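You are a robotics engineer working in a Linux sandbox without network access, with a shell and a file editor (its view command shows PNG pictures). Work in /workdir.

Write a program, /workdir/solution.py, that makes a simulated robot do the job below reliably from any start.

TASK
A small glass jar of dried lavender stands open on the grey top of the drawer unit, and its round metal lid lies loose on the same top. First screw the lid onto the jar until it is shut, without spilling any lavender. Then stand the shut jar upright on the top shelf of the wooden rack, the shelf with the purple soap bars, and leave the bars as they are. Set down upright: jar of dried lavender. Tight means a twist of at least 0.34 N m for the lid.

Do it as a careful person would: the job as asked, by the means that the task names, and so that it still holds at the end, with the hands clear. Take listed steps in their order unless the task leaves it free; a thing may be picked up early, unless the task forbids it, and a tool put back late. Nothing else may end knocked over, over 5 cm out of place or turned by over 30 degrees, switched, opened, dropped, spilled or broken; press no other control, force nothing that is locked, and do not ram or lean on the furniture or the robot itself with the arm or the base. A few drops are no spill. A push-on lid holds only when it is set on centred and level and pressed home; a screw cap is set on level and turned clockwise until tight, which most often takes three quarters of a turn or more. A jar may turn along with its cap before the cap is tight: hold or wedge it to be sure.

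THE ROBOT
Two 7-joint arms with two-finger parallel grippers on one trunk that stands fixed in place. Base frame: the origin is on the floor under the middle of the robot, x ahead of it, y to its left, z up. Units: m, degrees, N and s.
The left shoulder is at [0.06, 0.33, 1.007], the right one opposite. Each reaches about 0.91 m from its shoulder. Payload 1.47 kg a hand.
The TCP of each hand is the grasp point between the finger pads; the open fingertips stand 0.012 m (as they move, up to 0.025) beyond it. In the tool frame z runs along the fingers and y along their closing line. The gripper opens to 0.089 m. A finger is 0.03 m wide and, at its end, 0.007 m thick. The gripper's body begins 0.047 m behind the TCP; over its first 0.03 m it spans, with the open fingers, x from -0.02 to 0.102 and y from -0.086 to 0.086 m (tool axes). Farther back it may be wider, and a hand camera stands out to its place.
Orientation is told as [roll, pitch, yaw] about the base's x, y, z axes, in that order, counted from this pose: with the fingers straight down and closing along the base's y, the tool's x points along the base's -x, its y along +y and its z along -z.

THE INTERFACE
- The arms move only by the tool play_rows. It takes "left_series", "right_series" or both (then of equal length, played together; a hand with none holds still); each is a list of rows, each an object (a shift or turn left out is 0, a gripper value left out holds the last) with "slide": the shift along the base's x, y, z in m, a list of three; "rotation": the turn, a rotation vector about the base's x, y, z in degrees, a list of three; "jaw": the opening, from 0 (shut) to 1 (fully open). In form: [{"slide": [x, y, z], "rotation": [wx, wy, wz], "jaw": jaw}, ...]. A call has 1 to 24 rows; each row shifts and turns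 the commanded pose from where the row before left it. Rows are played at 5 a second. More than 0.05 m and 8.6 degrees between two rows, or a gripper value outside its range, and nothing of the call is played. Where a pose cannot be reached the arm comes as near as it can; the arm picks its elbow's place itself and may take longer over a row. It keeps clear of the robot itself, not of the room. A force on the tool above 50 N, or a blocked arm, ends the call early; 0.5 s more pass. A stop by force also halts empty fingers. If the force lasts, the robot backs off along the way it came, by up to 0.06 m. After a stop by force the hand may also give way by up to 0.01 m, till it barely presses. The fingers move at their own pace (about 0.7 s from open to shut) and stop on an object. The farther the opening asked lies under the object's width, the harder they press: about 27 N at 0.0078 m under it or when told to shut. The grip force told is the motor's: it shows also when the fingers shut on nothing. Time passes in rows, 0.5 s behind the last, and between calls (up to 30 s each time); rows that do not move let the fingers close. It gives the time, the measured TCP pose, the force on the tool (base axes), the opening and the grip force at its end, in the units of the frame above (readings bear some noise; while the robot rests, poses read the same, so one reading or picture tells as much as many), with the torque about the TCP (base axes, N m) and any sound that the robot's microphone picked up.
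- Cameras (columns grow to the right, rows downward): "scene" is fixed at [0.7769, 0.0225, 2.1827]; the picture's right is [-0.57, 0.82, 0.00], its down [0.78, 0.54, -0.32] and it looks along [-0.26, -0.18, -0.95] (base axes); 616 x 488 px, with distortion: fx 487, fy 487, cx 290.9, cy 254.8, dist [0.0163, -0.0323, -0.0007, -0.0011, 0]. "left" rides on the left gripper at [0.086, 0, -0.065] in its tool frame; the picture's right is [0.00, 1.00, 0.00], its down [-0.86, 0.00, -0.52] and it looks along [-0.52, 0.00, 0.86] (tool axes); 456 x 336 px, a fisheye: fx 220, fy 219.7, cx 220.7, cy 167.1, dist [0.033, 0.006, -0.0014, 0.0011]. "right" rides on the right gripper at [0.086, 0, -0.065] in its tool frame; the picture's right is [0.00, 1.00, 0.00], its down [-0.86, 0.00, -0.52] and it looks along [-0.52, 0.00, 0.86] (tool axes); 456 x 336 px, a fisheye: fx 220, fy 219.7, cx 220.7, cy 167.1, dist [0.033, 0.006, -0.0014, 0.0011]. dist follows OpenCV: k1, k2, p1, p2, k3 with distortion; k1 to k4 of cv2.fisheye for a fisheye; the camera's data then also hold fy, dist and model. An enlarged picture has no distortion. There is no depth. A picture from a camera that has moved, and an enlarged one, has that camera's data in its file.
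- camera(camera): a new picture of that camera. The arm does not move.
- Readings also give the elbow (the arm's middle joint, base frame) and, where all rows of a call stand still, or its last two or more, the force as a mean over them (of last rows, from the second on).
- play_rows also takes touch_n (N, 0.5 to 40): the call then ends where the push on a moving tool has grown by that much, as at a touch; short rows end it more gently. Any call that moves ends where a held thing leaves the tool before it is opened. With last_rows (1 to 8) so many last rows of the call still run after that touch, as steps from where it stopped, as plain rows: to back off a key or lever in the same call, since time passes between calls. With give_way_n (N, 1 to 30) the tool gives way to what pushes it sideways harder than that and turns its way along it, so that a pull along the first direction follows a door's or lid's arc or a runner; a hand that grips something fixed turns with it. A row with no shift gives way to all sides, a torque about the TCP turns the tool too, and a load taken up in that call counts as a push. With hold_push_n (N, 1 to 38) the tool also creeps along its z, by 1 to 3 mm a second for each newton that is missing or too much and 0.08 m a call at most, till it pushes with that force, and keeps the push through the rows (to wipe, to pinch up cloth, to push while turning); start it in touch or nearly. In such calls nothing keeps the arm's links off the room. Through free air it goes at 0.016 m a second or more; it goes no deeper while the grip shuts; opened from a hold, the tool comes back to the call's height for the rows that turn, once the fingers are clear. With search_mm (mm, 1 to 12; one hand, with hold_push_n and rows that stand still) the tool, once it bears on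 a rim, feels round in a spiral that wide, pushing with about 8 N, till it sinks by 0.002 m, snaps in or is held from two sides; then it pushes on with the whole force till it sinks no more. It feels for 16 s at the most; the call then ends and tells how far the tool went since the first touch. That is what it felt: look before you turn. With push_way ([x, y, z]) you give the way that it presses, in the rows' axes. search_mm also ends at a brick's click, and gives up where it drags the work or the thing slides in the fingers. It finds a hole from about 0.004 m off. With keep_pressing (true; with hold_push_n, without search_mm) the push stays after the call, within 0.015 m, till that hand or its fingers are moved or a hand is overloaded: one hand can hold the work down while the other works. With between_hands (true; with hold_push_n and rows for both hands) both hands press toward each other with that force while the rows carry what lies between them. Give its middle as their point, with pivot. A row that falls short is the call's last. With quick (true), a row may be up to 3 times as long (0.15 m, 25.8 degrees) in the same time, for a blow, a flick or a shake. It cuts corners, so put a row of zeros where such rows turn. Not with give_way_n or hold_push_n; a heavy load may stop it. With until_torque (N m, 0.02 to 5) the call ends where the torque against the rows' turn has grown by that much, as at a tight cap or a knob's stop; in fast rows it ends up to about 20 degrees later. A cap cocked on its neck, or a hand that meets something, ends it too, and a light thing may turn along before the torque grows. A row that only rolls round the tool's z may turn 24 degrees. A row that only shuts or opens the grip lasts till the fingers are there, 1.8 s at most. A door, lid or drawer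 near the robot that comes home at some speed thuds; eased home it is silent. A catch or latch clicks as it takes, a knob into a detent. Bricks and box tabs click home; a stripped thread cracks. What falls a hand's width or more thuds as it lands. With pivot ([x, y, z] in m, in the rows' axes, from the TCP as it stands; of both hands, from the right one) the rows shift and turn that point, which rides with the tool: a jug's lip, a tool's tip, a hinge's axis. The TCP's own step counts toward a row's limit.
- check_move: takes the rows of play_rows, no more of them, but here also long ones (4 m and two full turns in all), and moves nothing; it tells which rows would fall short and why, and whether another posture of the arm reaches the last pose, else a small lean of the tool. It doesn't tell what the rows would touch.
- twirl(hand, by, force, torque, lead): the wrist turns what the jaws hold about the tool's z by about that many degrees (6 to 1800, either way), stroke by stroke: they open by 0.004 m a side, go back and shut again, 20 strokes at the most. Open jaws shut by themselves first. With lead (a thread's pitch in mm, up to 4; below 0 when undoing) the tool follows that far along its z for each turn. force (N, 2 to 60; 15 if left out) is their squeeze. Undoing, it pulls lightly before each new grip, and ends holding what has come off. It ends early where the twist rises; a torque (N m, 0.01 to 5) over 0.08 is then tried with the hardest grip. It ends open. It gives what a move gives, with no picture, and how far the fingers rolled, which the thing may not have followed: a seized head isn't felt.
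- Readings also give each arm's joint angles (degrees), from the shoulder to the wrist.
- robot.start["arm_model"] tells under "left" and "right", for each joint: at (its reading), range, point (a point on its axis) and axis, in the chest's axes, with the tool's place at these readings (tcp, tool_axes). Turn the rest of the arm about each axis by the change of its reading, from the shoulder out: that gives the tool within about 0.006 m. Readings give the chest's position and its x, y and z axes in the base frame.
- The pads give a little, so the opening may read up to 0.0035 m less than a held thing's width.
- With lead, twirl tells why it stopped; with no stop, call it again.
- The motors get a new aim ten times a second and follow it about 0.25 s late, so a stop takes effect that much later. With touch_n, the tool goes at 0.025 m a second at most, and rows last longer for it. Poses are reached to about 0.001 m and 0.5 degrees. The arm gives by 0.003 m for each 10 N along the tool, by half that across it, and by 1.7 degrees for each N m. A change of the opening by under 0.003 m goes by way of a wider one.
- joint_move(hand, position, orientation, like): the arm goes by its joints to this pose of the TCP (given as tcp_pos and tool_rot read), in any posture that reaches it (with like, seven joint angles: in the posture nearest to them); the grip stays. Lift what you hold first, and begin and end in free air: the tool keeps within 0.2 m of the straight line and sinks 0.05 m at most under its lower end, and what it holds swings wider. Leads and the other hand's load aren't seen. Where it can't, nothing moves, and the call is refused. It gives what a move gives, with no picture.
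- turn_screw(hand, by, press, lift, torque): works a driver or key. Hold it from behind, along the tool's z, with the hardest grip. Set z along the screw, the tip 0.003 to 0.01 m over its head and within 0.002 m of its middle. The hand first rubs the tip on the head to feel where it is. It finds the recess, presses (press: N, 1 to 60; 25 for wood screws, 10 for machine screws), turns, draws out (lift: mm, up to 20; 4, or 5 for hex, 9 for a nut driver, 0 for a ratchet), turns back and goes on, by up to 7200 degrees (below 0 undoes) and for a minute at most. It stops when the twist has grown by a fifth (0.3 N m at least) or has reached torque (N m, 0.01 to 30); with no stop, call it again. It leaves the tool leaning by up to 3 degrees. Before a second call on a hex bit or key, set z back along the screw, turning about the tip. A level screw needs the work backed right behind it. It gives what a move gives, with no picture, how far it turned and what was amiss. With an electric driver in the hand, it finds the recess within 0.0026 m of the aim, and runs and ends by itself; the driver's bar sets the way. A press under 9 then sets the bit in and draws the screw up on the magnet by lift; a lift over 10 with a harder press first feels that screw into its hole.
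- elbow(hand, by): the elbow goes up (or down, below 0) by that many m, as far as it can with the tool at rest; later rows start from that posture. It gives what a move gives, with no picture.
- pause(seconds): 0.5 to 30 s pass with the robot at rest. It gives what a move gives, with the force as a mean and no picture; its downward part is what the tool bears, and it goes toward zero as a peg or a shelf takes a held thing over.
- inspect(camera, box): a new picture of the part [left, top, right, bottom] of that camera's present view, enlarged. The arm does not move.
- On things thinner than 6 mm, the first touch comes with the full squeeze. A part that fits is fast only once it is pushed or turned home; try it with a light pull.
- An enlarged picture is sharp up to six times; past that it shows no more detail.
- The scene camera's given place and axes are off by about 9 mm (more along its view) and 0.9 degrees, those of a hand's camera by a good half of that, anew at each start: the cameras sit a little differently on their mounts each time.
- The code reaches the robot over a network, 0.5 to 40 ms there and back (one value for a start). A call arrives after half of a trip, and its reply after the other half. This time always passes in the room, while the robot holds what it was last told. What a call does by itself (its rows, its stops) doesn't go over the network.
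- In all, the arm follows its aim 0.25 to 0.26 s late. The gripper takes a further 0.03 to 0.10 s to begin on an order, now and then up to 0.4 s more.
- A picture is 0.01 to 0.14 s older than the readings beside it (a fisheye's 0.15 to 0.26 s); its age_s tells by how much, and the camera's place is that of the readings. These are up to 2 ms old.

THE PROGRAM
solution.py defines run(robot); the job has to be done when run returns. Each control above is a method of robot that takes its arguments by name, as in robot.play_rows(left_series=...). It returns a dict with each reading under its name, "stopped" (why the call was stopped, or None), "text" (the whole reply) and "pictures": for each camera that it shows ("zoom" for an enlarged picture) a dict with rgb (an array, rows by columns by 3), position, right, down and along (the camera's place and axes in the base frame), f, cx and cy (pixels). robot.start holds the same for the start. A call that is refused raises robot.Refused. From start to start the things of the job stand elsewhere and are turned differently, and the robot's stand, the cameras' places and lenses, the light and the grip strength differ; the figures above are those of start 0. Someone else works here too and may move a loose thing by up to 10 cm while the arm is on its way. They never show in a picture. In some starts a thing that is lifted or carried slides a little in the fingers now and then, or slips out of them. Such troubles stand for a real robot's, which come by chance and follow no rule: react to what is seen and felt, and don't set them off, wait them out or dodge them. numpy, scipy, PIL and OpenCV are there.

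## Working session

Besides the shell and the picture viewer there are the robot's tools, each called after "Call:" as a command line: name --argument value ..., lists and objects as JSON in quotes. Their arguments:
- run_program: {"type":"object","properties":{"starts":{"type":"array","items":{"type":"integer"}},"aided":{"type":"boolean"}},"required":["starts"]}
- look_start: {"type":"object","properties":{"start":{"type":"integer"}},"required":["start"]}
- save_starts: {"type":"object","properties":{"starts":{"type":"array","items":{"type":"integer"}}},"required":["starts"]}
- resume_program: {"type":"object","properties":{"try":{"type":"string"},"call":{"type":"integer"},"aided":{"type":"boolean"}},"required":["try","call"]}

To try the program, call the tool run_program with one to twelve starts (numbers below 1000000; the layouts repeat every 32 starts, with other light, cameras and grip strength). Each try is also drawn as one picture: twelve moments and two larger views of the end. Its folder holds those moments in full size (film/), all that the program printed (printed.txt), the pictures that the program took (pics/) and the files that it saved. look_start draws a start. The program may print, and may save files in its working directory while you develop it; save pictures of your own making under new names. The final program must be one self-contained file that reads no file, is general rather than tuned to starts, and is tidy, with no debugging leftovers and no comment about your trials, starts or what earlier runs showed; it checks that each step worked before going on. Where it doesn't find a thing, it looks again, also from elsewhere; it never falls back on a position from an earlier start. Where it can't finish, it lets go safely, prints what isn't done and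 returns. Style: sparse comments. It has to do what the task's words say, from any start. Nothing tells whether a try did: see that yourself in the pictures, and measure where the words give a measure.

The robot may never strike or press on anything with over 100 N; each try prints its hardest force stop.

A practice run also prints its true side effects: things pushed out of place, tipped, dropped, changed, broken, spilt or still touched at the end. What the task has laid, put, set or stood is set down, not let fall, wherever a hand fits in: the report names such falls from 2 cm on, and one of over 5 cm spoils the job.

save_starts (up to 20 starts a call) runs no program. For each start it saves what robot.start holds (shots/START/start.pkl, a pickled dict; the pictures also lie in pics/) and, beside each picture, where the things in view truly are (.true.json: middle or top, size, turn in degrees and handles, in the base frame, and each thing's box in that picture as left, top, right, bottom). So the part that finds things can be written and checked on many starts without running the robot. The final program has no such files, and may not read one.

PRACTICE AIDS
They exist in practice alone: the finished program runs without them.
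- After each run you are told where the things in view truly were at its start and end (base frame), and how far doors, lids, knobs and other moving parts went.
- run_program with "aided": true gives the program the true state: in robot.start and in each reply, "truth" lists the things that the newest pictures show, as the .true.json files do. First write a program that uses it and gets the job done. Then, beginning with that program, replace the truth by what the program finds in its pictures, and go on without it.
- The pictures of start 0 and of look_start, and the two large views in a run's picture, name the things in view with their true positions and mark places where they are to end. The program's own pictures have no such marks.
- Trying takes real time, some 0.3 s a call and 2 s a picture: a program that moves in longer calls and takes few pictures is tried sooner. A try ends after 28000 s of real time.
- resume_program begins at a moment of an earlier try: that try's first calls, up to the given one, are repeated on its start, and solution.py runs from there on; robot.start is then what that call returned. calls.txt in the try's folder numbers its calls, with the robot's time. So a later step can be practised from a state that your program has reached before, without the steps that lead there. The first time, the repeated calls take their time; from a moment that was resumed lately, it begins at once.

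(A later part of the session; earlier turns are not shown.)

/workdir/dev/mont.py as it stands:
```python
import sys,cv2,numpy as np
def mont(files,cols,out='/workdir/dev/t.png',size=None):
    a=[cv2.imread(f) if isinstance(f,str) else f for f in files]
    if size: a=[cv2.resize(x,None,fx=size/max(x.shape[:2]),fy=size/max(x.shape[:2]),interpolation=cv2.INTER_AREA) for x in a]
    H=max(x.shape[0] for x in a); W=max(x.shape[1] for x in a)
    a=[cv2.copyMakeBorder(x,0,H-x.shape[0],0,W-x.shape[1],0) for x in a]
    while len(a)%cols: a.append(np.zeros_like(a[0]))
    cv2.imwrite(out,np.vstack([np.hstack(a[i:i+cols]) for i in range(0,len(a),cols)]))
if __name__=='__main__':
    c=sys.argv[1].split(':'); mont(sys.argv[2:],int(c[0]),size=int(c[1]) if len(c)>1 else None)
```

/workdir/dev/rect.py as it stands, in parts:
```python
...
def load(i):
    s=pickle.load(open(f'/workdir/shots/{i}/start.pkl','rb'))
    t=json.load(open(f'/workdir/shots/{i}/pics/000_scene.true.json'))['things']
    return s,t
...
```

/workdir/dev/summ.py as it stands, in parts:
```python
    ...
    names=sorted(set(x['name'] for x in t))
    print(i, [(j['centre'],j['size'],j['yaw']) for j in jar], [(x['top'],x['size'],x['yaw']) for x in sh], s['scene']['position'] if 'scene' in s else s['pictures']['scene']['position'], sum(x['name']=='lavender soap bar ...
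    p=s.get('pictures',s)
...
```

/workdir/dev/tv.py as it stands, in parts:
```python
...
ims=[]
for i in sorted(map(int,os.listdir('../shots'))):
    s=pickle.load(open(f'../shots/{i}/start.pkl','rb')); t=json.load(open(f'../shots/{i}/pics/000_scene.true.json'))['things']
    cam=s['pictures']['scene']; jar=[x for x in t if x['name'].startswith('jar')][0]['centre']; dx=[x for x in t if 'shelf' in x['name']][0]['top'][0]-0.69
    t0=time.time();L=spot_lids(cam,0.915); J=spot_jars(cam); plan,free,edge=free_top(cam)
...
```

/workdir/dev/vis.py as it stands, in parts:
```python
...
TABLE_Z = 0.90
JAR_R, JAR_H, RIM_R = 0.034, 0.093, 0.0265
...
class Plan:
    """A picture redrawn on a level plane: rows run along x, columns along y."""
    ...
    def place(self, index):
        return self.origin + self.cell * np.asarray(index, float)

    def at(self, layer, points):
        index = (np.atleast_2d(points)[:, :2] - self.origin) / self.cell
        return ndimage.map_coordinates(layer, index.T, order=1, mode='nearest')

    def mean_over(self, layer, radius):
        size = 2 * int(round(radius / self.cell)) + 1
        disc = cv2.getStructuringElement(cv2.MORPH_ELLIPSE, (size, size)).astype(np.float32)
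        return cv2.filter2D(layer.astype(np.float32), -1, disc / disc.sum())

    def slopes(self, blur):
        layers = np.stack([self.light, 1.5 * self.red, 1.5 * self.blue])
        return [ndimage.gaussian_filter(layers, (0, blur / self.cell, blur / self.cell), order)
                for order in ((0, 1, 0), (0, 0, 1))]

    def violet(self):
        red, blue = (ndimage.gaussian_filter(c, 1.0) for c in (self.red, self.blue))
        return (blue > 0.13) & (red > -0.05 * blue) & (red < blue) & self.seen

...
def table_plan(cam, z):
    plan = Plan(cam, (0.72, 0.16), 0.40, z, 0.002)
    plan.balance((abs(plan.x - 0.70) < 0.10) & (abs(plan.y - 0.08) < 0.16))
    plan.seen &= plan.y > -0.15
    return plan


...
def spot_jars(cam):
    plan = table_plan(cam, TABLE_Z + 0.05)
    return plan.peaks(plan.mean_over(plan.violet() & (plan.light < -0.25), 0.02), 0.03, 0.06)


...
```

View /workdir/dev/t.png

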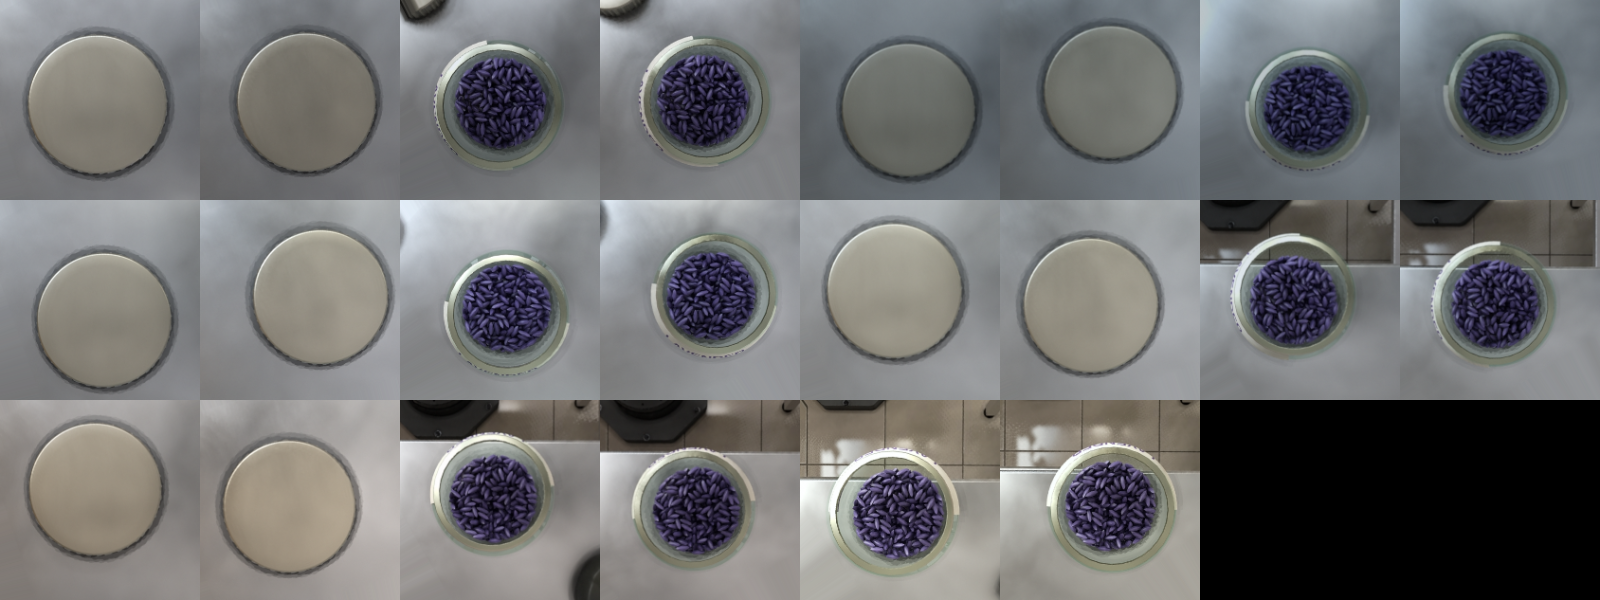

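View /workdir/dev/t2.png

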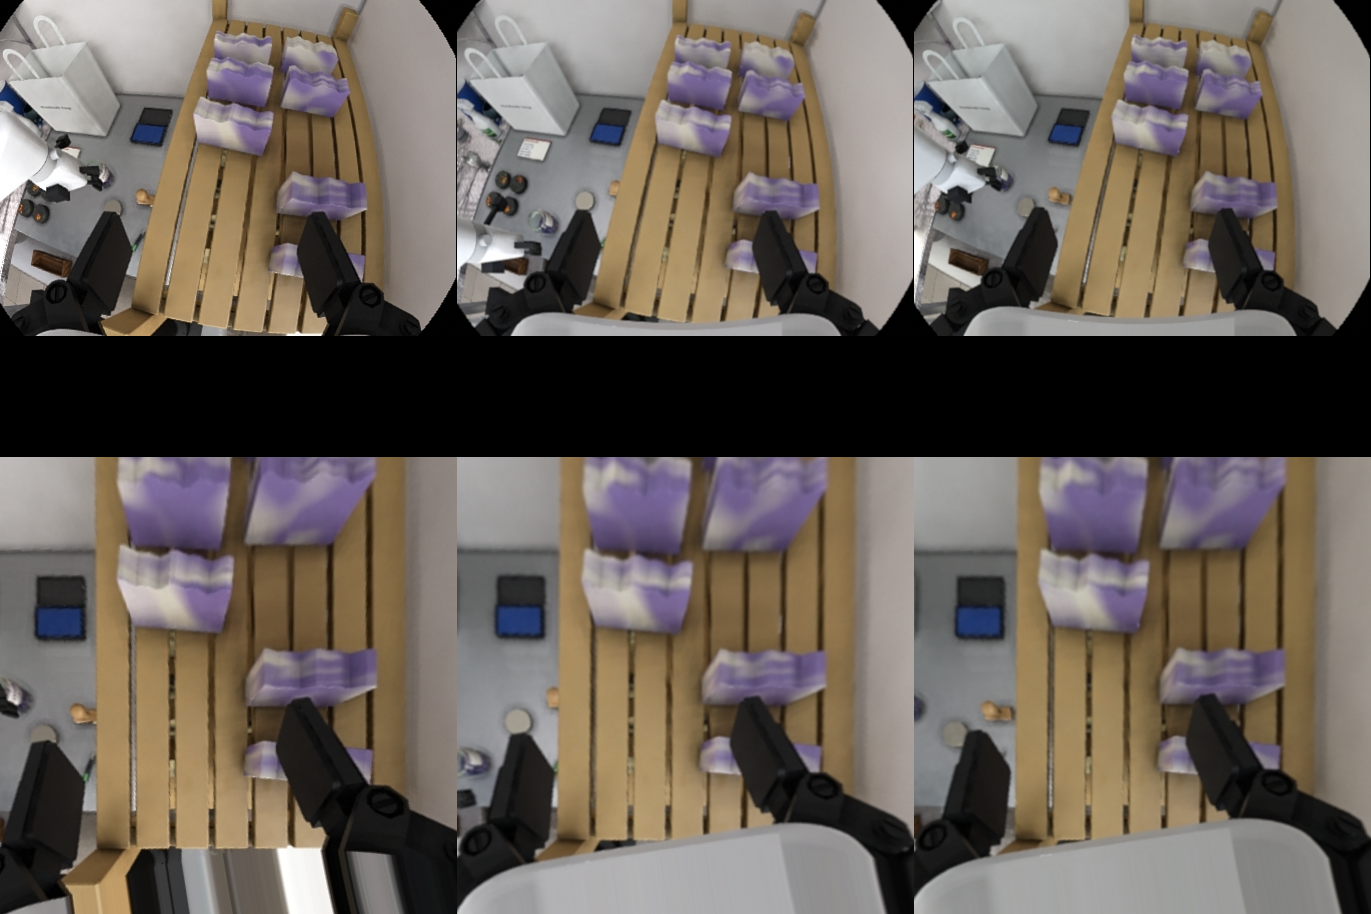

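View /workdir/start0/pics/000_scene.png

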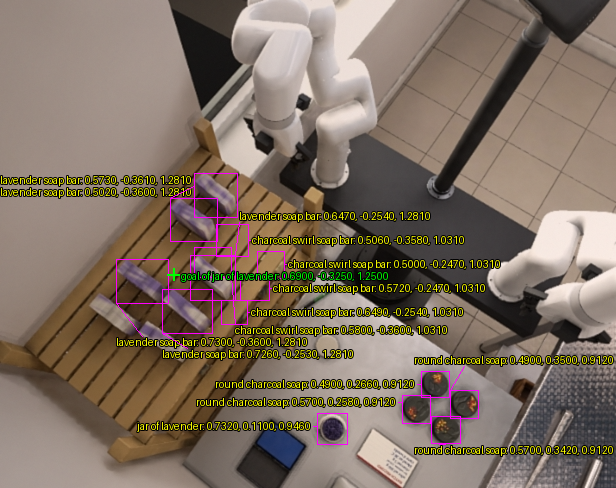

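```bash
cd /workdir/dev; cat > tf.py <<'EOF'
from vis import *
import pickle,glob,time
from mont import mont
from scipy.optimize import minimize
def fit_circle(cam, guess, z, radii, reach=0.012):
    plan = Plan(cam, guess, radii[1] + reach + 0.003, z, 0.00025)
    angle = np.arange(96) * np.pi / 48
    rays = np.column_stack([np.cos(angle), np.sin(angle)])
    centre = np.array(guess[:2], float)
    for blur, span, step in ((0.0012, reach, 0.001), (0.0005, 0.0016, 0.0004), (0.0003, 0.0005, 0.0001)):
        sx, sy = (s[0] * blur / plan.cell for s in plan.slopes(blur))
        r = np.arange(*radii, blur / 1.5)
        offs = np.arange(-span, span + step / 2, step)
        cs = centre + np.stack(np.meshgrid(offs, offs), -1).reshape(-1, 2)
        pts = cs[:, None, None] + r[:, None, None] * rays
        flat = pts.reshape(-1, 2)
        g = plan.at(sx, flat).reshape(pts.shape[:3]) * rays[:, 0] + plan.at(sy, flat).reshape(pts.shape[:3]) * rays[:, 1]
        prof = np.tanh(g / 0.05).mean(axis=2)
        score = (prof ** 2).mean(axis=1)
        k = score.argmax(); centre = cs[k]
    return centre, r, prof[k], score[k]
def vec(h): return np.array([np.cos(np.radians(h)),np.sin(np.radians(h))])
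if __name__=='__main__':
  ims=[]
  for f in sorted(glob.glob('../runs/013*/looks.pkl')):
    L=[o for o in pickle.load(open(f,'rb')) if o[0]!='rack']
    for a,b in zip(L[::2],L[1::2]):
        ms=[];t0=time.time()
        for name,T,top,az,cam,z,pose in (a,b):
            if name=='jar':
                p=Plan(z,T,0.04,top,0.001); m=p.violet()&(p.light<np.median(p.light)-0.1); g=np.array([p.x[m].mean(),p.y[m].mean()]); reach=0.005
            else: g=np.array(T[:2]); reach=0.01
            c,r,prof,sc=fit_circle(z,g,top,(0.0215,0.028) if name=='jar' else (0.0265,0.0315),reach)
            R=pose[1]; ms.append((complex(*c),complex(R[0,0],R[1,0]),sc,r[prof.argmax()],prof.max(),r[prof.argmin()],prof.min(),complex(*g)))
            p=Plan(z,c,0.036,top,0.0003); im=p.rgb.astype(np.uint8)[:,:,::-1].copy(); cv2.circle(im,(120,120),int((0.0265 if name=='jar' else 0.029)/0.0003),(0,0,255),1); ims.append(im)
        e=(ms[0][0]-ms[1][0])/(ms[0][1]-ms[1][1]); P=ms[0][0]-e*ms[0][1]
        eg=(ms[0][7]-ms[1][7])/(ms[0][1]-ms[1][1]); Pg=ms[0][7]-eg*ms[0][1]
        print(f[12:19],name,'err',np.round(1000*(P-complex(*T[:2])),1),'violet',np.round(1000*(Pg-complex(*T[:2])),1),'e',np.round(1000*e,1),[np.round(m[2:7],4) for m in ms],round(time.time()-t0,2))
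  mont(ims,8,size=200)
EOF
python tf.py
```

```text
start1/ lid err (-0.6+0.3j) violet 0j e (2+1.8j) [array([ 0.2845,  0.0313,  0.6614,  0.0291, -0.9653]), array([ 0.304 ,  0.0313,  0.6552,  0.0291, -0.9707])] 0.49
start1/ jar err (-1.4-0.4j) violet (0.7+0.2j) e (2.8+6j) [array([ 0.0533,  0.0215,  0.4238,  0.0279, -0.0027]), array([0.066 , 0.0233, 0.368 , 0.0273, 0.052 ])] 0.35
start10 lid err (-0.1+0.1j) violet 0j e (-2.2+4.9j) [array([ 0.4148,  0.0309,  0.7287,  0.0279, -0.977 ]), array([ 0.4273,  0.0307,  0.7293,  0.0277, -0.9764])] 0.44
start10 jar err (1.7-2j) violet (1.3-0.8j) e (-2.4+7.9j) [array([ 0.0523,  0.0223,  0.4391,  0.0261, -0.0086]), array([ 0.0936,  0.0237,  0.6452,  0.0253, -0.0243])] 0.34
start15 lid err (-0+0.2j) violet 0j e (1.3+8.4j) [array([ 0.399 ,  0.0301,  0.7351,  0.0281, -0.9778]), array([ 0.3799,  0.0313,  0.6927,  0.0281, -0.9786])] 0.34
start15 jar err (-0.1+0.3j) violet (0.2+1.4j) e (1.9+8.3j) [array([ 0.0694,  0.0241,  0.5516,  0.0267, -0.2054]), array([ 0.0982,  0.0239,  0.6412,  0.0259, -0.0139])] 0.27
start21 lid err (-0.1-0.1j) violet 0j e (0.6-4.4j) [array([ 0.3757,  0.0303,  0.6943,  0.0281, -0.9668]), array([ 0.4142,  0.0311,  0.7346,  0.0283, -0.975 ])] 0.44
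start21 jar err (-0.2+0.6j) violet (1.2-1.2j) e (2.1-3.8j) [array([ 0.1351,  0.0225,  0.7735,  0.0257, -0.3703]), array([ 0.0893,  0.0245,  0.593 ,  0.0279, -0.2459])] 0.35
start3/ lid err (0.2+0.2j) violet 0j e (0.6-5.4j) [array([ 0.4005,  0.0297,  0.7159,  0.0277, -0.974 ]), array([ 0.4266,  0.0307,  0.7315,  0.0277, -0.9743])] 0.44
start3/ jar err (1.8+0.3j) violet (1.4+0.6j) e (1.5-3.8j) [array([ 0.0681,  0.0245,  0.508 ,  0.0271, -0.3913]), array([ 0.0997,  0.0235,  0.4608,  0.0267, -0.3879])] 0.35
start5/ jar err (2.1+1.3j) violet (1.7+0.8j) e (5.9+2.2j) [array([ 0.0446,  0.0255,  0.5308,  0.0279, -0.1041]), array([ 0.074 ,  0.0255,  0.5354,  0.0231, -0.0018])] 0.34
```

```bash
cd /workdir/dev; cat > tr.py <<'EOF'
from tf import *
ims=[]
for f in sorted(glob.glob('../runs/013*/looks.pkl')):
    L=[o for o in pickle.load(open(f,'rb')) if o[0]=='jar']
    for name,T,top,az,cam,z,pose in L:
        p=Plan(z,T,0.04,top,0.001); m=p.violet()&(p.light<np.median(p.light)-0.1); g=np.array([p.x[m].mean(),p.y[m].mean()])
        p=Plan(z,g,0.032,top,0.00016); im=p.rgb[:,:,::-1]; im=np.clip(im*170/np.median(im[:30]),0,255).astype(np.uint8)
        ims.append(im); print(z['rgb'].shape,z['f'],z['position'][:2]-T[:2])
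mont(ims,4)
EOF
python tr.py
```

```text
(456, 456, 3) 424.6 [-0.0004  0.0018]
(456, 456, 3) 424.8 [-0.0006 -0.0011]
(456, 456, 3) 423.9 [0.0029 0.0023]
(456, 456, 3) 424.6 [-0.0013 -0.0028]
(456, 456, 3) 424.6 [-0.0036  0.002 ]
(456, 456, 3) 424.6 [ 0.0006 -0.001 ]
(456, 456, 3) 424.3 [ 0.0059 -0.002 ]
(456, 456, 3) 424.8 [ 0.     -0.0005]
(456, 456, 3) 424.6 [ 0.0043 -0.0019]
(456, 456, 3) 424.6 [0.0052 0.0016]
(456, 456, 3) 422.3 [0.0055 0.0056]
(456, 456, 3) 424.6 [-0.0007  0.0022]
```

View /workdir/dev/t.png

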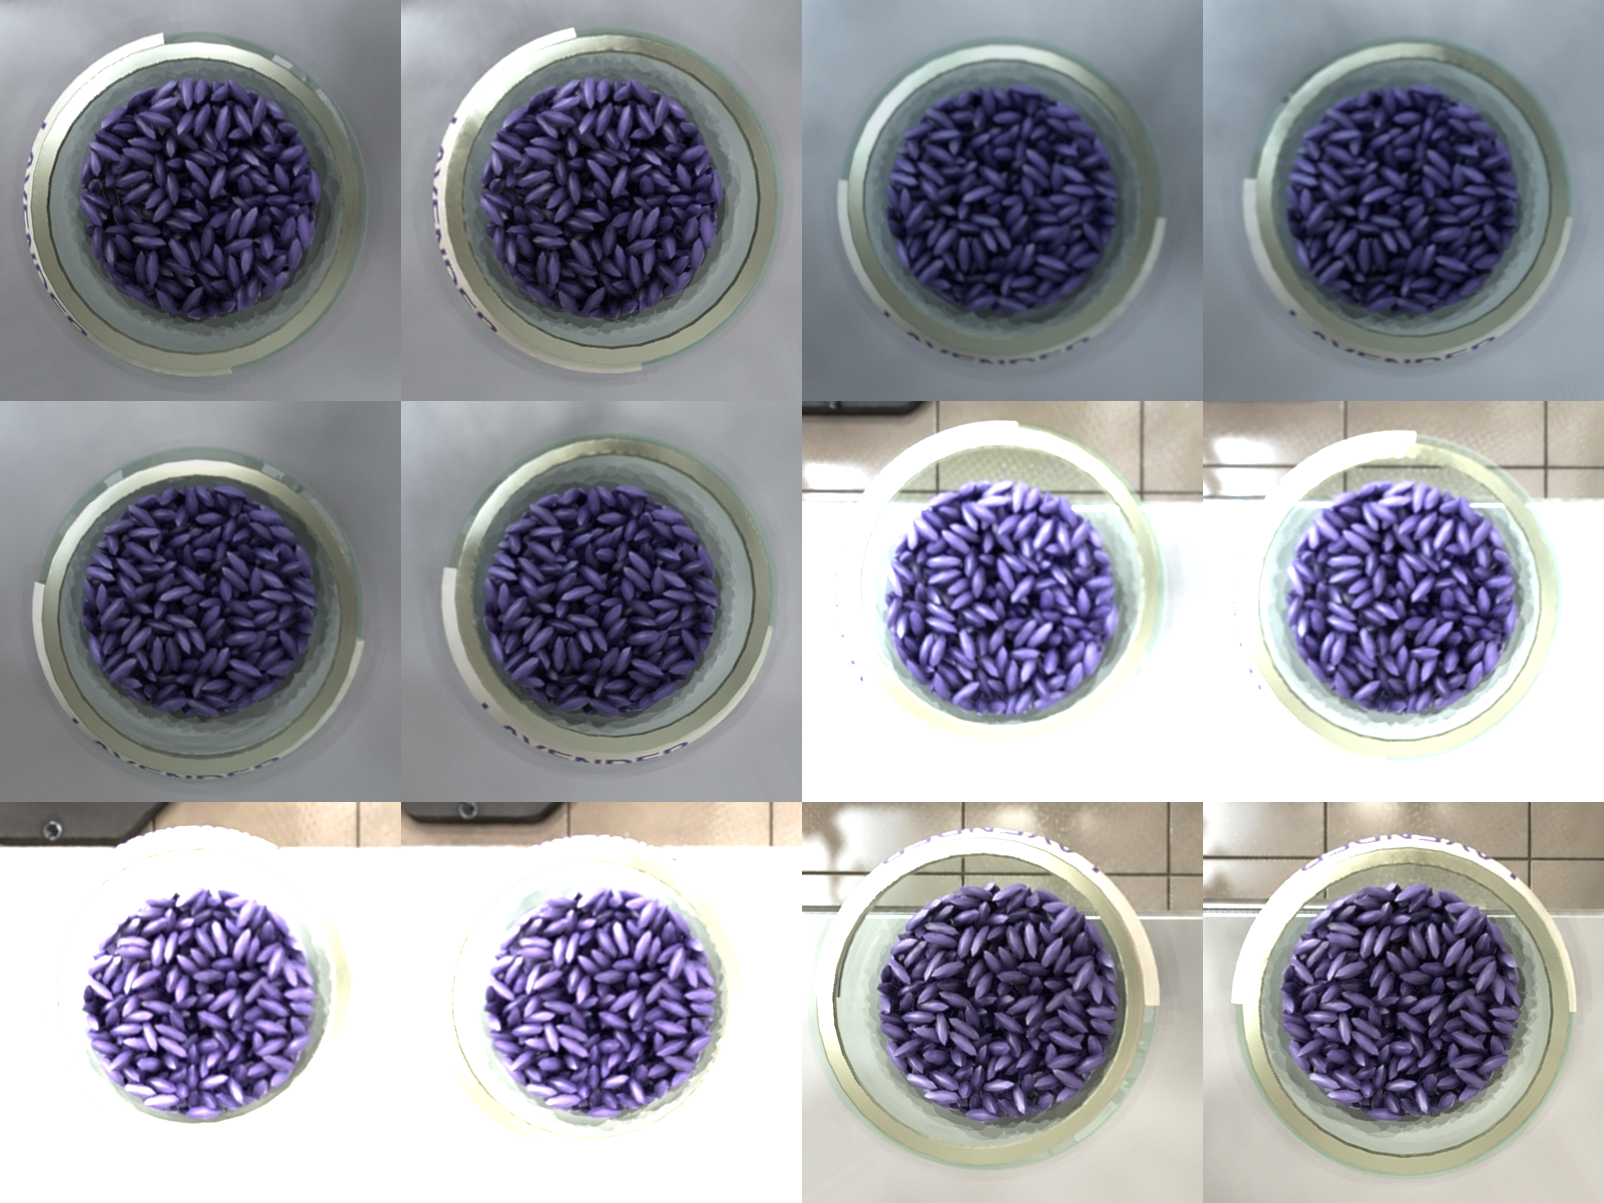

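```bash
cd /workdir/dev; cat > tf.py <<'EOF'
from vis import *
import pickle,glob,time,sys
from mont import mont
def fit_circle(cam, guess, z, radii, reach, edges):
    plan = Plan(cam, guess, radii[1]*1.12 + reach + 0.003, z, 0.00025)
    angle = np.arange(72) * np.pi / 36
    rays = np.column_stack([np.cos(angle), np.sin(angle)])
    best = np.array([*guess[:2], np.mean(radii)])
    span = np.array([reach, reach, np.ptp(radii) / 2])
    for blur, step in ((0.0006, 0.0006), (0.0003, 0.0002), (0.0003, 0.00007)):
        sx, sy = (s * blur / plan.cell for s in plan.slopes(blur))
        grid = best + np.stack(np.meshgrid(*[np.arange(-s, s + step / 2, step) for s in span]), -1).reshape(-1, 3)
        score = 0
        for ratio, kind in edges:
          for c, s in rays:
            out = c * sx + s * sy; side = c * sy - s * sx
            if kind == 'lid': e = np.tanh(np.maximum(-out[0] - abs(side[0]), 0) / 0.06)
            else: e = W[0]*np.tanh(np.maximum(abs(out[0]) - abs(side[0]),0) / W[2]) + W[1]*np.tanh(kind * out[2] / W[3])
            score = score + plan.at(e, grid[:, :2] + ratio * grid[:, 2:] * [c, s]) / len(rays) / len(edges)
        best, span = grid[score.argmax()], np.full(3, 1.5 * step)
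    return best[:2], best[2], score.max()
def vec(h): return np.array([np.cos(np.radians(h)),np.sin(np.radians(h))])
if __name__=='__main__':
 for W,E in (((1,0,0.03,0.03),[(1,-1)]),((1,1,0.03,0.03),[(1,-1)]),((1,1,0.03,0.03),[(1,-1),(1.105,1)]),((0,1,0.03,0.03),[(1,-1)])):
  ims=[];print(W,E)
  for f in sorted(glob.glob('../runs/013*/looks.pkl')):
    L=[o for o in pickle.load(open(f,'rb')) if o[0]=='jar']
    for a,b in zip(L[::2],L[1::2]):
        ms=[];t0=time.time()
        for name,T,top,az,cam,z,pose in (a,b):
            p=Plan(z,T,0.04,top,0.001); m=p.violet()&(p.light<np.median(p.light)-0.1); g=np.array([p.x[m].mean(),p.y[m].mean()]); reach=0.004
            c,r,sc=fit_circle(z,g,top,(0.0215,0.0255),reach,E)
            R=pose[1]; ms.append((complex(*c),complex(R[0,0],R[1,0]),sc,r))
            p=Plan(z,c,0.032,top,0.00016); im=p.rgb.astype(np.uint8)[:,:,::-1].copy(); 
            for k in range(24): cv2.circle(im,tuple((200+vec(k*15)*r/0.00016).astype(int).tolist()),1,(0,0,255),-1)
            ims.append(im)
        e=(ms[0][0]-ms[1][0])/(ms[0][1]-ms[1][1]); P=ms[0][0]-e*ms[0][1]
        print(f[12:19],name,'err',np.round(1000*(P-complex(*T[:2])),1),'e',np.round(1000*e,1),[np.round(m[2:],4) for m in ms],round(time.time()-t0,2))
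  if W[0] and W[1] and len(E)==1: mont(ims,4)
EOF
python tf.py
```

```text
(1, 0, 0.03, 0.03) [(1, -1)]
start1/ jar err (-0.4-0.2j) e (-0.4+1.2j) [array([0.7638, 0.0218]), array([0.7838, 0.0218])] 0.99
start10 jar err (0.6+0.7j) e (-4+2.6j) [array([0.6882, 0.0232]), array([0.8232, 0.0213])] 1.13
start15 jar err (-1.8+2.7j) e (1.7+4j) [array([0.7441, 0.0218]), array([0.9471, 0.0228])] 1.13
start21 jar err (-0.5-0.7j) e (0.9-2.7j) [array([0.914 , 0.0225]), array([0.9266, 0.0224])] 1.07
start3/ jar err (-0.6-0.8j) e (1.2-2.7j) [array([0.8195, 0.026 ]), array([0.7433, 0.0227])] 1.1
start5/ jar err (0.1+0.2j) e (5.9+2j) [array([0.905 , 0.0232]), array([0.9692, 0.0237])] 1.1
(1, 1, 0.03, 0.03) [(1, -1)]
start1/ jar err (-0.1+0.1j) e (1.5+2j) [array([1.5834, 0.0233]), array([1.7233, 0.0234])] 1.08
start10 jar err (0.1-0.2j) e (-2.1+4.2j) [array([1.3742, 0.022 ]), array([1.7635, 0.0221])] 1.09
start15 jar err (-0.1+0.6j) e (1.1+6.4j) [array([1.8098, 0.0223]), array([1.8358, 0.0223])] 1.09
start21 jar err (0.2-0.5j) e (0.5-2.6j) [array([1.3392, 0.0222]), array([1.5941, 0.0223])] 1.09
start3/ jar err (0.4+0.4j) e (1.5-4.7j) [array([1.6778, 0.0218]), array([1.6871, 0.0218])] 1.08
start5/ jar err (0.9+1.2j) e (6.5+1.2j) [array([1.4518, 0.023 ]), array([1.3511, 0.0214])] 1.1
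(1, 1, 0.03, 0.03) [(1, -1), (1.105, 1)]
start1/ jar err (0.2-0j) e (1.5+2.1j) [array([1.2897, 0.0237]), array([1.3082, 0.0238])] 2.32
start10 jar err (0.4-0.2j) e (-2.2+4.3j) [array([1.2502, 0.0224]), array([1.5059, 0.0224])] 2.28
start15 jar err (0.1+0.6j) e (1.2+6.5j) [array([1.4751, 0.0226]), array([1.4593, 0.0226])] 2.19
start21 jar err (-0.3-0.2j) e (0.9-3.1j) [array([1.1457, 0.0229]), array([1.2697, 0.0228])] 1.97
start3/ jar err (0.7+0.1j) e (1-4.7j) [array([1.2172, 0.0221]), array([1.3097, 0.0225])] 1.84
start5/ jar err (1-0.5j) e (6+3.1j) [array([1.0523, 0.0226]), array([1.1992, 0.0237])] 1.9
(0, 1, 0.03, 0.03) [(1, -1)]
start1/ jar err (-0+0.1j) e (1.6+2.1j) [array([0.8887, 0.0233]), array([0.931 , 0.0234])] 0.99
start10 jar err (0.3-0.2j) e (-2.2+4.3j) [array([0.771, 0.022]), array([0.8608, 0.0221])] 0.97
start15 jar err 0.6j e (1.1+6.4j) [array([0.9079, 0.0223]), array([0.9181, 0.0224])] 0.95
start21 jar err (1.5+0.1j) e (-0.8-2.4j) [array([0.6971, 0.0204]), array([0.7615, 0.0223])] 0.96
start3/ jar err (0.5+0.4j) e (1.5-4.6j) [array([0.7721, 0.0218]), array([0.8641, 0.0218])] 1.0
start5/ jar err (0.3-0.4j) e (6.1+2.6j) [array([0.6945, 0.0227]), array([0.8583, 0.023 ])] 1.01
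```

```bash
cd /workdir/dev; cat > ts.py <<'EOF'
from vis import *
import pickle,json,os,time
from mont import mont
SHELF_Z=1.25
def shelf_spot(cam):
    plan = Plan(cam, (0.72, -0.30), 0.40, SHELF_Z, 0.002)
    table = table_plan(cam, TABLE_Z)
    return plan
ims=[]
for i in sorted(map(int,os.listdir('../shots'))):
    s=pickle.load(open(f'../shots/{i}/start.pkl','rb')); t=json.load(open(f'../shots/{i}/pics/000_scene.true.json'))['things']
    cam=s['pictures']['scene']; jar=[x for x in t if x['name'].startswith('jar')][0]['centre']; dx=[x for x in t if 'shelf' in x['name']][0]['top'][0]-0.69
    J=spot_jars(cam); e=J[0][0]-jar[:2]
    bars=sorted([tuple(np.round(np.array(x['centre'][:2])-[dx,0],3).tolist())+(x['yaw'],) for x in t if x['name'].startswith('lavender soap')])
    print(i,round(dx,2),'jar',np.round([jar[0]-dx,jar[1]],3),'r',round(np.hypot(jar[0]-0.06,jar[1]-0.33),3),'e',(e*1000).round(),np.round(cam['position'],2),bars[:3] if i<4 else '')
    p=Plan(cam,np.array([0.6+dx,-0.28])+0.85*e,0.25,1.25,0.002); im=p.rgb.astype(np.uint8)[:,:,::-1].copy()
    cv2.circle(im,(int((-0.243+0.53)/0.002),int((0.54-0.35)/0.002)),17,(0,0,255),1)
    im=im[::-1,::-1].copy(); cv2.putText(im,str(i),(8,30),0,1,(0,0,255),2); ims.append(im)
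mont(ims[:32],8,size=220)
EOF
python ts.py
```

```text
0 0.0 jar [0.732 0.11 ] r 0.707 e [2. 6.] [0.78 0.02 2.18] [(0.502, -0.36, -95.0), (0.573, -0.361, -90.0), (0.647, -0.254, -95.0)]
1 0.0 jar [0.66  0.133] r 0.632 e [  2. -15.] [0.79 0.11 2.17] [(0.502, -0.36, -95.0), (0.573, -0.361, -90.0), (0.647, -0.254, -95.0)]
2 0.0 jar [0.682 0.088] r 0.667 e [12. 24.] [ 0.36 -0.11  2.16] [(0.502, -0.36, -95.0), (0.573, -0.361, -90.0), (0.647, -0.254, -95.0)]
3 0.05 jar [0.446 0.211] r 0.452 e [ 6. 23.] [0.72 0.16 2.21] [(0.502, -0.36, -95.0), (0.573, -0.361, -90.0), (0.647, -0.254, -95.0)]
4 0.0 jar [0.502 0.199] r 0.461 e [8. 9.] [0.72 0.23 2.16] 
5 0.2 jar [0.426 0.233] r 0.574 e [ 12. -11.] [0.98 0.02 2.23] 
6 0.0 jar [0.728 0.07 ] r 0.717 e [ -2. -16.] [0.82 0.13 2.16] 
7 0.0 jar [0.668 0.167] r 0.629 e [  2. -13.] [0.85 0.22 2.13] 
8 0.0 jar [0.669 0.128] r 0.642 e [-11. -16.] [ 0.78 -0.24  2.17] 
9 0.0 jar [0.451 0.181] r 0.418 e [-19.  -1.] [0.72 0.01 2.22] 
10 0.0 jar [0.502 0.13 ] r 0.485 e [-20. -14.] [0.49 0.   2.21] 
11 0.05 jar [0.458 0.181] r 0.472 e [-16.  -3.] [ 0.83 -0.3   2.19] 
12 0.0 jar [0.445 0.111] r 0.443 e [-33.  21.] [0.81 0.07 2.2 ] 
13 0.0 jar [0.664 0.182] r 0.622 e [ 4. -8.] [0.36 0.02 2.15] 
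14 0.05 jar [0.498 0.209] r 0.503 e [-38. -19.] [ 0.79 -0.31  2.18] 
15 0.0 jar [0.635 0.196] r 0.59 e [-21.  -4.] [ 0.8  -0.06  2.18] 
16 0.0 jar [0.752 0.156] r 0.714 e [-18. -28.] [ 0.72 -0.08  2.19] 
17 0.0 jar [0.623 0.094] r 0.61 e [ -1. -12.] [0.79 0.13 2.16] 
18 0.05 jar [0.435 0.079] r 0.494 e [-21.   5.] [0.82 0.02 2.22] 
19 0.05 jar [0.438 0.072] r 0.5 e [ 0. 26.] [ 0.73 -0.12  2.23] 
20 0.0 jar [0.486 0.1  ] r 0.484 e [4. 6.] [ 0.22 -0.14  2.15] 
21 0.1 jar [0.429 0.226] r 0.48 e [ 1. 12.] [ 0.89 -0.19  2.21] 
22 0.0 jar [0.433 0.103] r 0.437 e [11. 27.] [ 0.78 -0.24  2.2 ] 
23 0.0 jar [0.672 0.138] r 0.641 e [-0. -8.] [ 0.47 -0.12  2.18] 
24 0.0 jar [0.494 0.139] r 0.474 e [-8. 15.] [ 0.72 -0.12  2.21] 
25 0.0 jar [0.51  0.153] r 0.484 e [ 4. 11.] [0.74 0.02 2.2 ] 
26 0.0 jar [0.435 0.122] r 0.429 e [-5.  6.] [0.75 0.08 2.21] 
27 0.0 jar [0.716 0.19 ] r 0.671 e [  0. -20.] [0.84 0.05 2.17] 
28 0.05 jar [0.453 0.147] r 0.479 e [7. 5.] [0.77 0.03 2.22] 
29 0.0 jar [0.709 0.155] r 0.672 e [ 9. -9.] [ 0.54 -0.15  2.19] 
30 0.0 jar [0.702 0.103] r 0.681 e [-8.  1.] [0.72 0.01 2.19] 
31 0.0 jar [0.632 0.127] r 0.607 e [-24. -15.] [0.86 0.12 2.15] 
32 0.0 jar [0.732 0.11 ] r 0.707 e [ 2. 10.] [ 0.86 -0.32  2.13] 
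35 0.05 jar [0.446 0.211] r 0.452 e [-2. -1.] [ 0.72 -0.13  2.23] 
37 0.2 jar [0.426 0.233] r 0.574 e [-10. -25.] [0.73 0.23 2.22] 
39 0.0 jar [0.668 0.167] r 0.629 e [  4. -11.] [ 0.82 -0.    2.18] 
40 0.0 jar [0.669 0.128] r 0.642 e [-27.   8.] [0.76 0.09 2.18] 
42 0.0 jar [0.502 0.13 ] r 0.485 e [-18.  12.] [ 0.55 -0.15  2.22] 
43 0.05 jar [0.458 0.181] r 0.472 e [ -8. -11.] [ 0.75 -0.04  2.23] 
45 0.0 jar [0.664 0.182] r 0.622 e [-18.   8.] [ 0.71 -0.06  2.2 ] 
46 0.05 jar [0.498 0.209] r 0.503 e [16. -1.] [ 0.75 -0.    2.21] 
48 0.0 jar [0.752 0.156] r 0.714 e [-4. 40.] [ 0.72 -0.01  2.19] 
50 0.05 jar [0.435 0.079] r 0.494 e [-21. -11.] [0.85 0.01 2.21] 
52 0.0 jar [0.486 0.1  ] r 0.484 e [-4. -4.] [0.72 0.12 2.2 ] 
53 0.1 jar [0.429 0.226] r 0.48 e [ 1. 14.] [ 0.6  -0.11  2.24] 
54 0.0 jar [0.433 0.103] r 0.437 e [19. -7.] [ 0.84 -0.23  2.19] 
58 0.0 jar [0.435 0.122] r 0.429 e [-5.  4.] [0.83 0.2  2.17] 
59 0.0 jar [0.716 0.19 ] r 0.671 e [-6. -4.] [0.76 0.08 2.18] 
69 0.2 jar [0.426 0.233] r 0.574 e [-0. -5.] [0.96 0.1  2.22] 
98 0.0 jar [0.682 0.088] r 0.667 e [-22.   4.] [ 0.72 -0.04  2.19] 
116 0.0 jar [0.486 0.1  ] r 0.484 e [-8.  4.] [ 0.86 -0.02  2.18] 
133 0.2 jar [0.426 0.233] r 0.574 e [-16.  23.] [0.89 0.03 2.25] 
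```

View /workdir/dev/t.png

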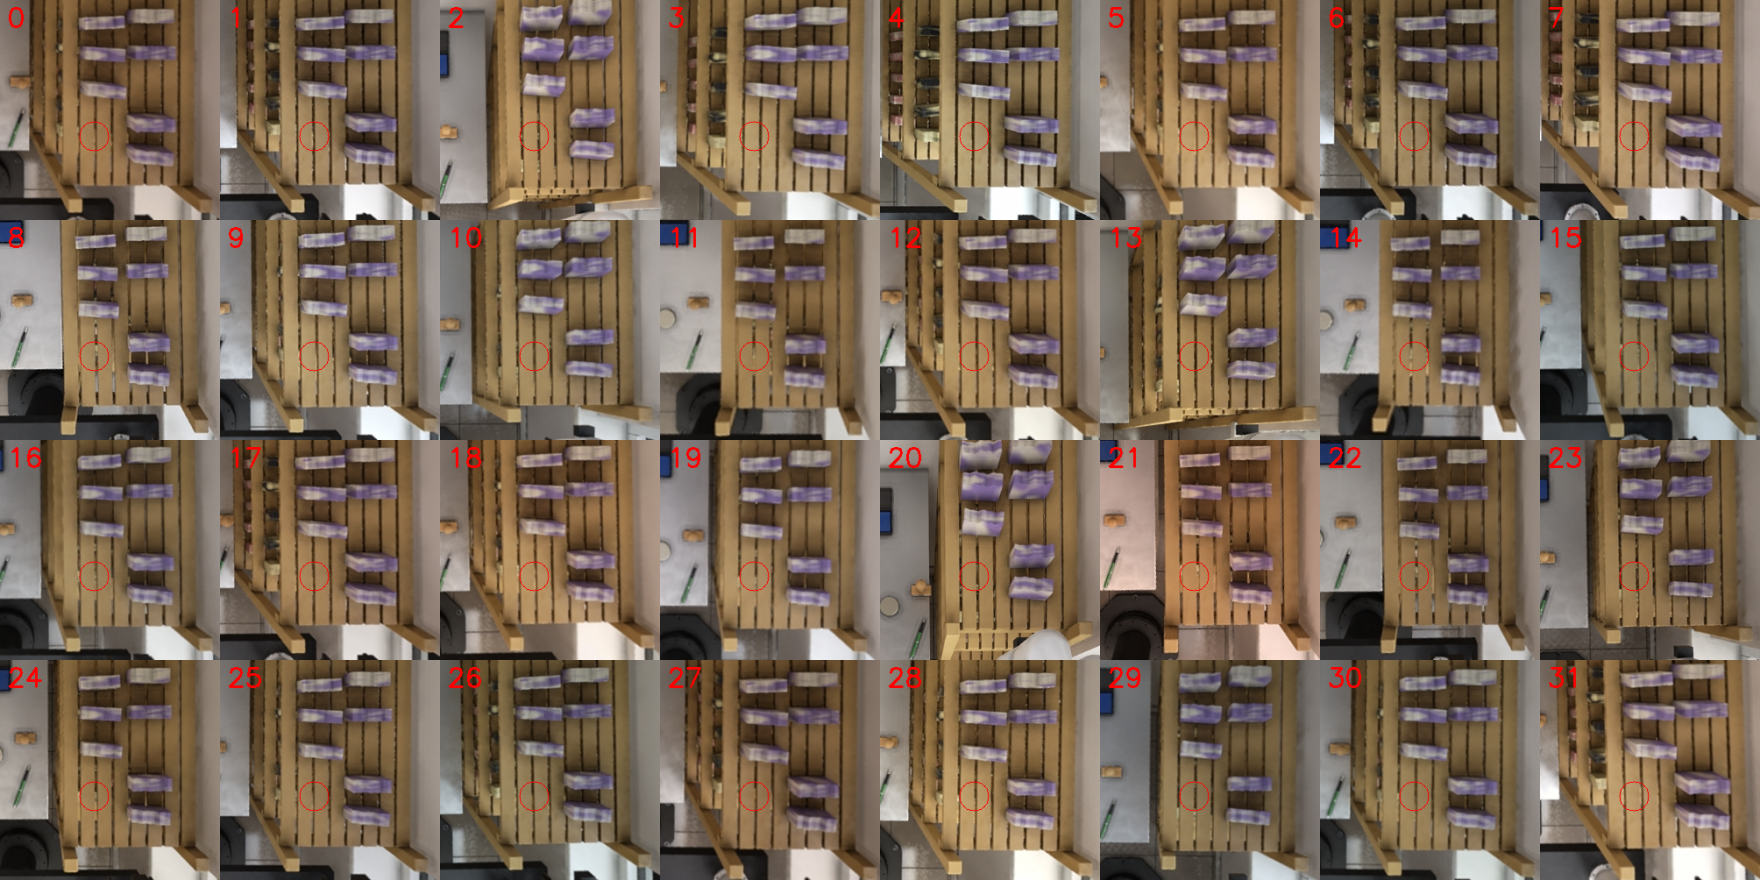

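```bash
cd /workdir/dev; cat > ts.py <<'EOF'
from vis import *
import pickle,json,os,time,glob
from mont import mont
SHELF_Z=1.25;BAR_H=0.06
def shelf_spot(cam):
    plan = Plan(cam, (0.74, -0.32), 0.36, SHELF_Z + BAR_H / 2, 0.003)
    red, blue = plan.mean_over(plan.red, 0.006), plan.mean_over(plan.blue, 0.006)
    near = plan.seen & (abs(plan.y + 0.32) < 0.16)
    tint = np.quantile(blue[near], 0.25)
    wood = (blue < tint + 0.2) & plan.seen
    wood = ndimage.binary_closing(wood, iterations=3)
    purple = ndimage.binary_opening((blue > tint + 0.58) & near & ndimage.binary_fill_holes(wood), iterations=1)
    things, _ = ndimage.label(~wood)
    bars = np.isin(things, things[purple]) & ndimage.binary_fill_holes(wood) & ~wood
    if not bars.any(): return None,plan,wood,bars,tint
    x, y = plan.x[bars], plan.y[bars]
    among = (plan.x > x.min()) & (plan.x < x.max()) & (plan.y > y.min()) & (plan.y < y.max())
    room = ndimage.distance_transform_edt(~bars) * plan.cell
    score = np.minimum(room, 0.07) - 0.03 * np.hypot(plan.x - x.mean(), plan.y - y.mean())
    score[~among | (ndimage.distance_transform_edt(wood) * plan.cell < JAR_R + 0.01)] = -1
    return plan.place(np.unravel_index(score.argmax(), score.shape)),plan,wood,bars,tint
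ims=[];R=[]
for i in sorted(map(int,os.listdir('../shots'))):
    s=pickle.load(open(f'../shots/{i}/start.pkl','rb')); t=json.load(open(f'../shots/{i}/pics/000_scene.true.json'))['things']
    cam=s['pictures']['scene']; jar=[x for x in t if x['name'].startswith('jar')][0]['centre']; dx=[x for x in t if 'shelf' in x['name']][0]['top'][0]-0.69
    J=spot_jars(cam); e=J[0][0]-jar[:2]
    P,p,wood,bars,tint=shelf_spot(cam)
    im=p.rgb.astype(np.uint8)[:,:,::-1].copy(); im[wood,1]=200; im[bars,0]=255
    if P is not None:
        cv2.circle(im,tuple(((P-p.origin)/p.cell).astype(int)[::-1].tolist()),11,(0,0,255),2); R.append(P-0.85*e-[dx,0])
    print(i,round(tint,2),None if P is None else R[-1].round(3),end=' | ')
    im=im[::-1,::-1].copy(); cv2.putText(im,str(i),(8,30),0,1,(0,0,255),2); ims.append(im)
print(np.mean(R,0),np.std(R,0),np.min(R,0),np.max(R,0))
mont(ims,11,size=160)
EOF
python ts.py
```

```text
0 -0.42 [ 0.564 -0.235] | 1 -0.38 [ 0.564 -0.232] | 2 -0.39 [ 0.553 -0.247] | 3 -0.39 [ 0.586 -0.25 ] | 4 -0.38 [ 0.586 -0.226] | 5 -0.41 [ 0.587 -0.242] | 6 -0.39 [ 0.562 -0.231] | 7 -0.39 [ 0.558 -0.228] | 8 -0.38 [ 0.563 -0.243] | 9 -0.36 [ 0.594 -0.241] | 10 -0.36 [ 0.562 -0.236] | 11 -0.42 [ 0.56  -0.239] | 12 -0.42 [ 0.564 -0.242] | 13 -0.43 [ 0.554 -0.238] | 14 -0.39 [ 0.563 -0.229] | 15 -0.38 [ 0.563 -0.248] | 16 -0.39 [ 0.59  -0.239] | 17 -0.42 [ 0.564 -0.232] | 18 -0.43 [ 0.57  -0.237] | 19 -0.36 [ 0.585 -0.243] | 20 -0.41 [ 0.548 -0.247] | 21 -0.45 [ 0.567 -0.249] | 22 -0.4 [ 0.56  -0.247] | 23 -0.4 [ 0.56  -0.247] | 24 -0.44 [ 0.588 -0.243] | 25 -0.4 [ 0.587 -0.23 ] | 26 -0.39 [ 0.594 -0.229] | 27 -0.43 [ 0.557 -0.24 ] | 28 -0.43 [ 0.582 -0.237] | 29 -0.35 [ 0.582 -0.24 ] | 30 -0.38 [ 0.585 -0.24 ] | 31 -0.42 [ 0.565 -0.25 ] | 32 -0.41 [ 0.558 -0.253] | 35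 -0.4 [ 0.596 -0.247] | 37 -0.42 [ 0.56  -0.233] | 39 -0.4 [ 0.554 -0.242] | 40 -0.4 [ 0.598 -0.237] | 42 -0.4 [ 0.59  -0.249] | 43 -0.35 [ 0.589 -0.242] | 45 -0.42 [ 0.59  -0.255] | 46 -0.41 [ 0.583 -0.241] | 48 -0.31 [ 0.587 -0.249] | 50 -0.45 [ 0.561 -0.242] | 52 -0.42 [ 0.587 -0.236] | 53 -0.32 [ 0.564 -0.248] | 54 -0.39 [ 0.556 -0.245] | 58 -0.42 [ 0.558 -0.233] | 59 -0.37 [ 0.592 -0.242] | 69 -0.34 [ 0.588 -0.241] | 98 -0.35 [ 0.597 -0.245] | 116 -0.37 [ 0.558 -0.251] | 133 -0.36 [ 0.599 -0.244] | [ 0.57370769 -0.24102308] [0.01517676 0.0069186 ] [ 0.5476 -0.2548] [ 0.5986  -0.22565]
```

View /workdir/dev/t.png

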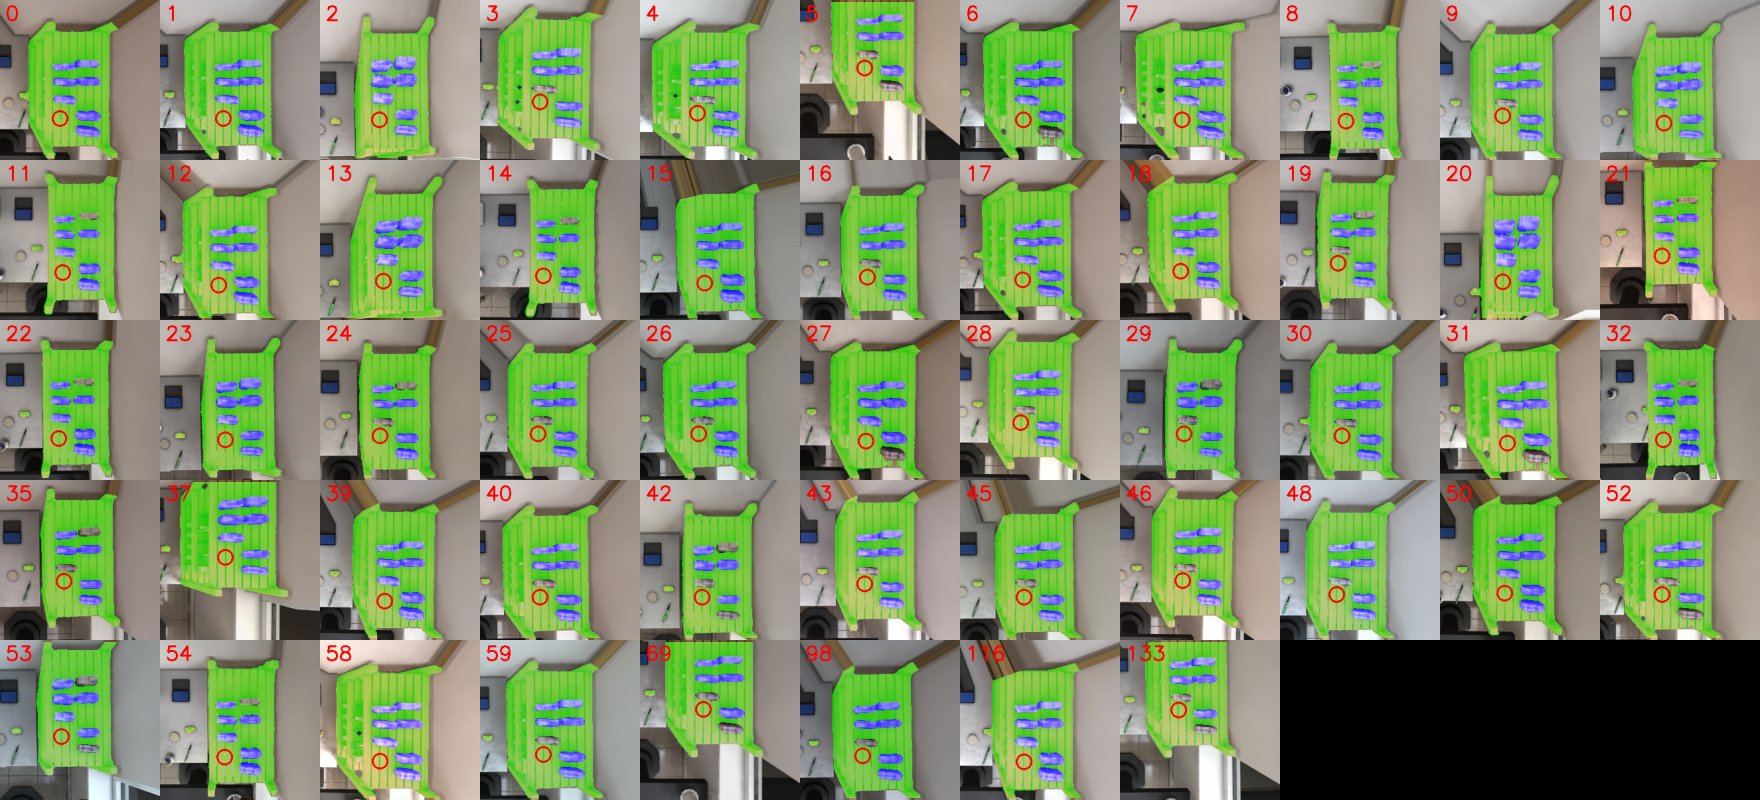

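```bash
cd /workdir/dev; python - <<'EOF'
s=open('ts.py').read()
a=s.index('def shelf_spot'); b=s.index('ims=[];R')
s=s[:a]+'''def grow(mask, radius, cell):
    return ndimage.distance_transform_edt(~mask) * cell <= radius
def shelf_spot(cam):
    plan = Plan(cam, (0.76, -0.32), 0.42, SHELF_Z + BAR_H / 2, 0.003)
    blue = plan.mean_over(plan.blue, 0.006)
    tint = np.quantile(blue[plan.seen & (abs(plan.y + 0.32) < 0.16)], 0.2)
    wood = ndimage.binary_closing((blue < tint + 0.2) & plan.seen, iterations=3)
    inside = plan.room(plan.room(wood) > 0.035) > 0.035
    labels, count = ndimage.label(ndimage.binary_opening(inside & ~wood & (blue > tint + 0.3), iterations=3))
    bars = (labels > 0) & (np.bincount(labels.ravel())[labels] * plan.cell ** 2 > 0.0014)
    if not bars.any(): return None,plan,wood,bars,tint
    x, y = plan.x[bars], plan.y[bars]
    among = (plan.x > x.min()) & (plan.x < x.max()) & (plan.y > y.min()) & (plan.y < y.max())
    score = np.minimum(plan.room(bars), 0.08) - 0.03 * np.hypot(plan.x - x.mean(), plan.y - y.mean())
    score[~among | (plan.room(~wood) < JAR_R + 0.02)] = -1
    return plan.place(np.unravel_index(score.argmax(), score.shape)),plan,wood,bars,tint
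Plan.room=lambda s,m: ndimage.distance_transform_edt(~m)*s.cell
'''+s[b:]
s=s.replace("    print(i,round(tint,2),None if P is None else R[-1].round(3),end=' | ')\n","")
open('ts.py','w').write(s)
EOF
python ts.py
```

```text
[ 0.55545769 -0.23542692] [0.00528537 0.00655045] [ 0.5406 -0.2488] [ 0.5676  -0.22195]
```

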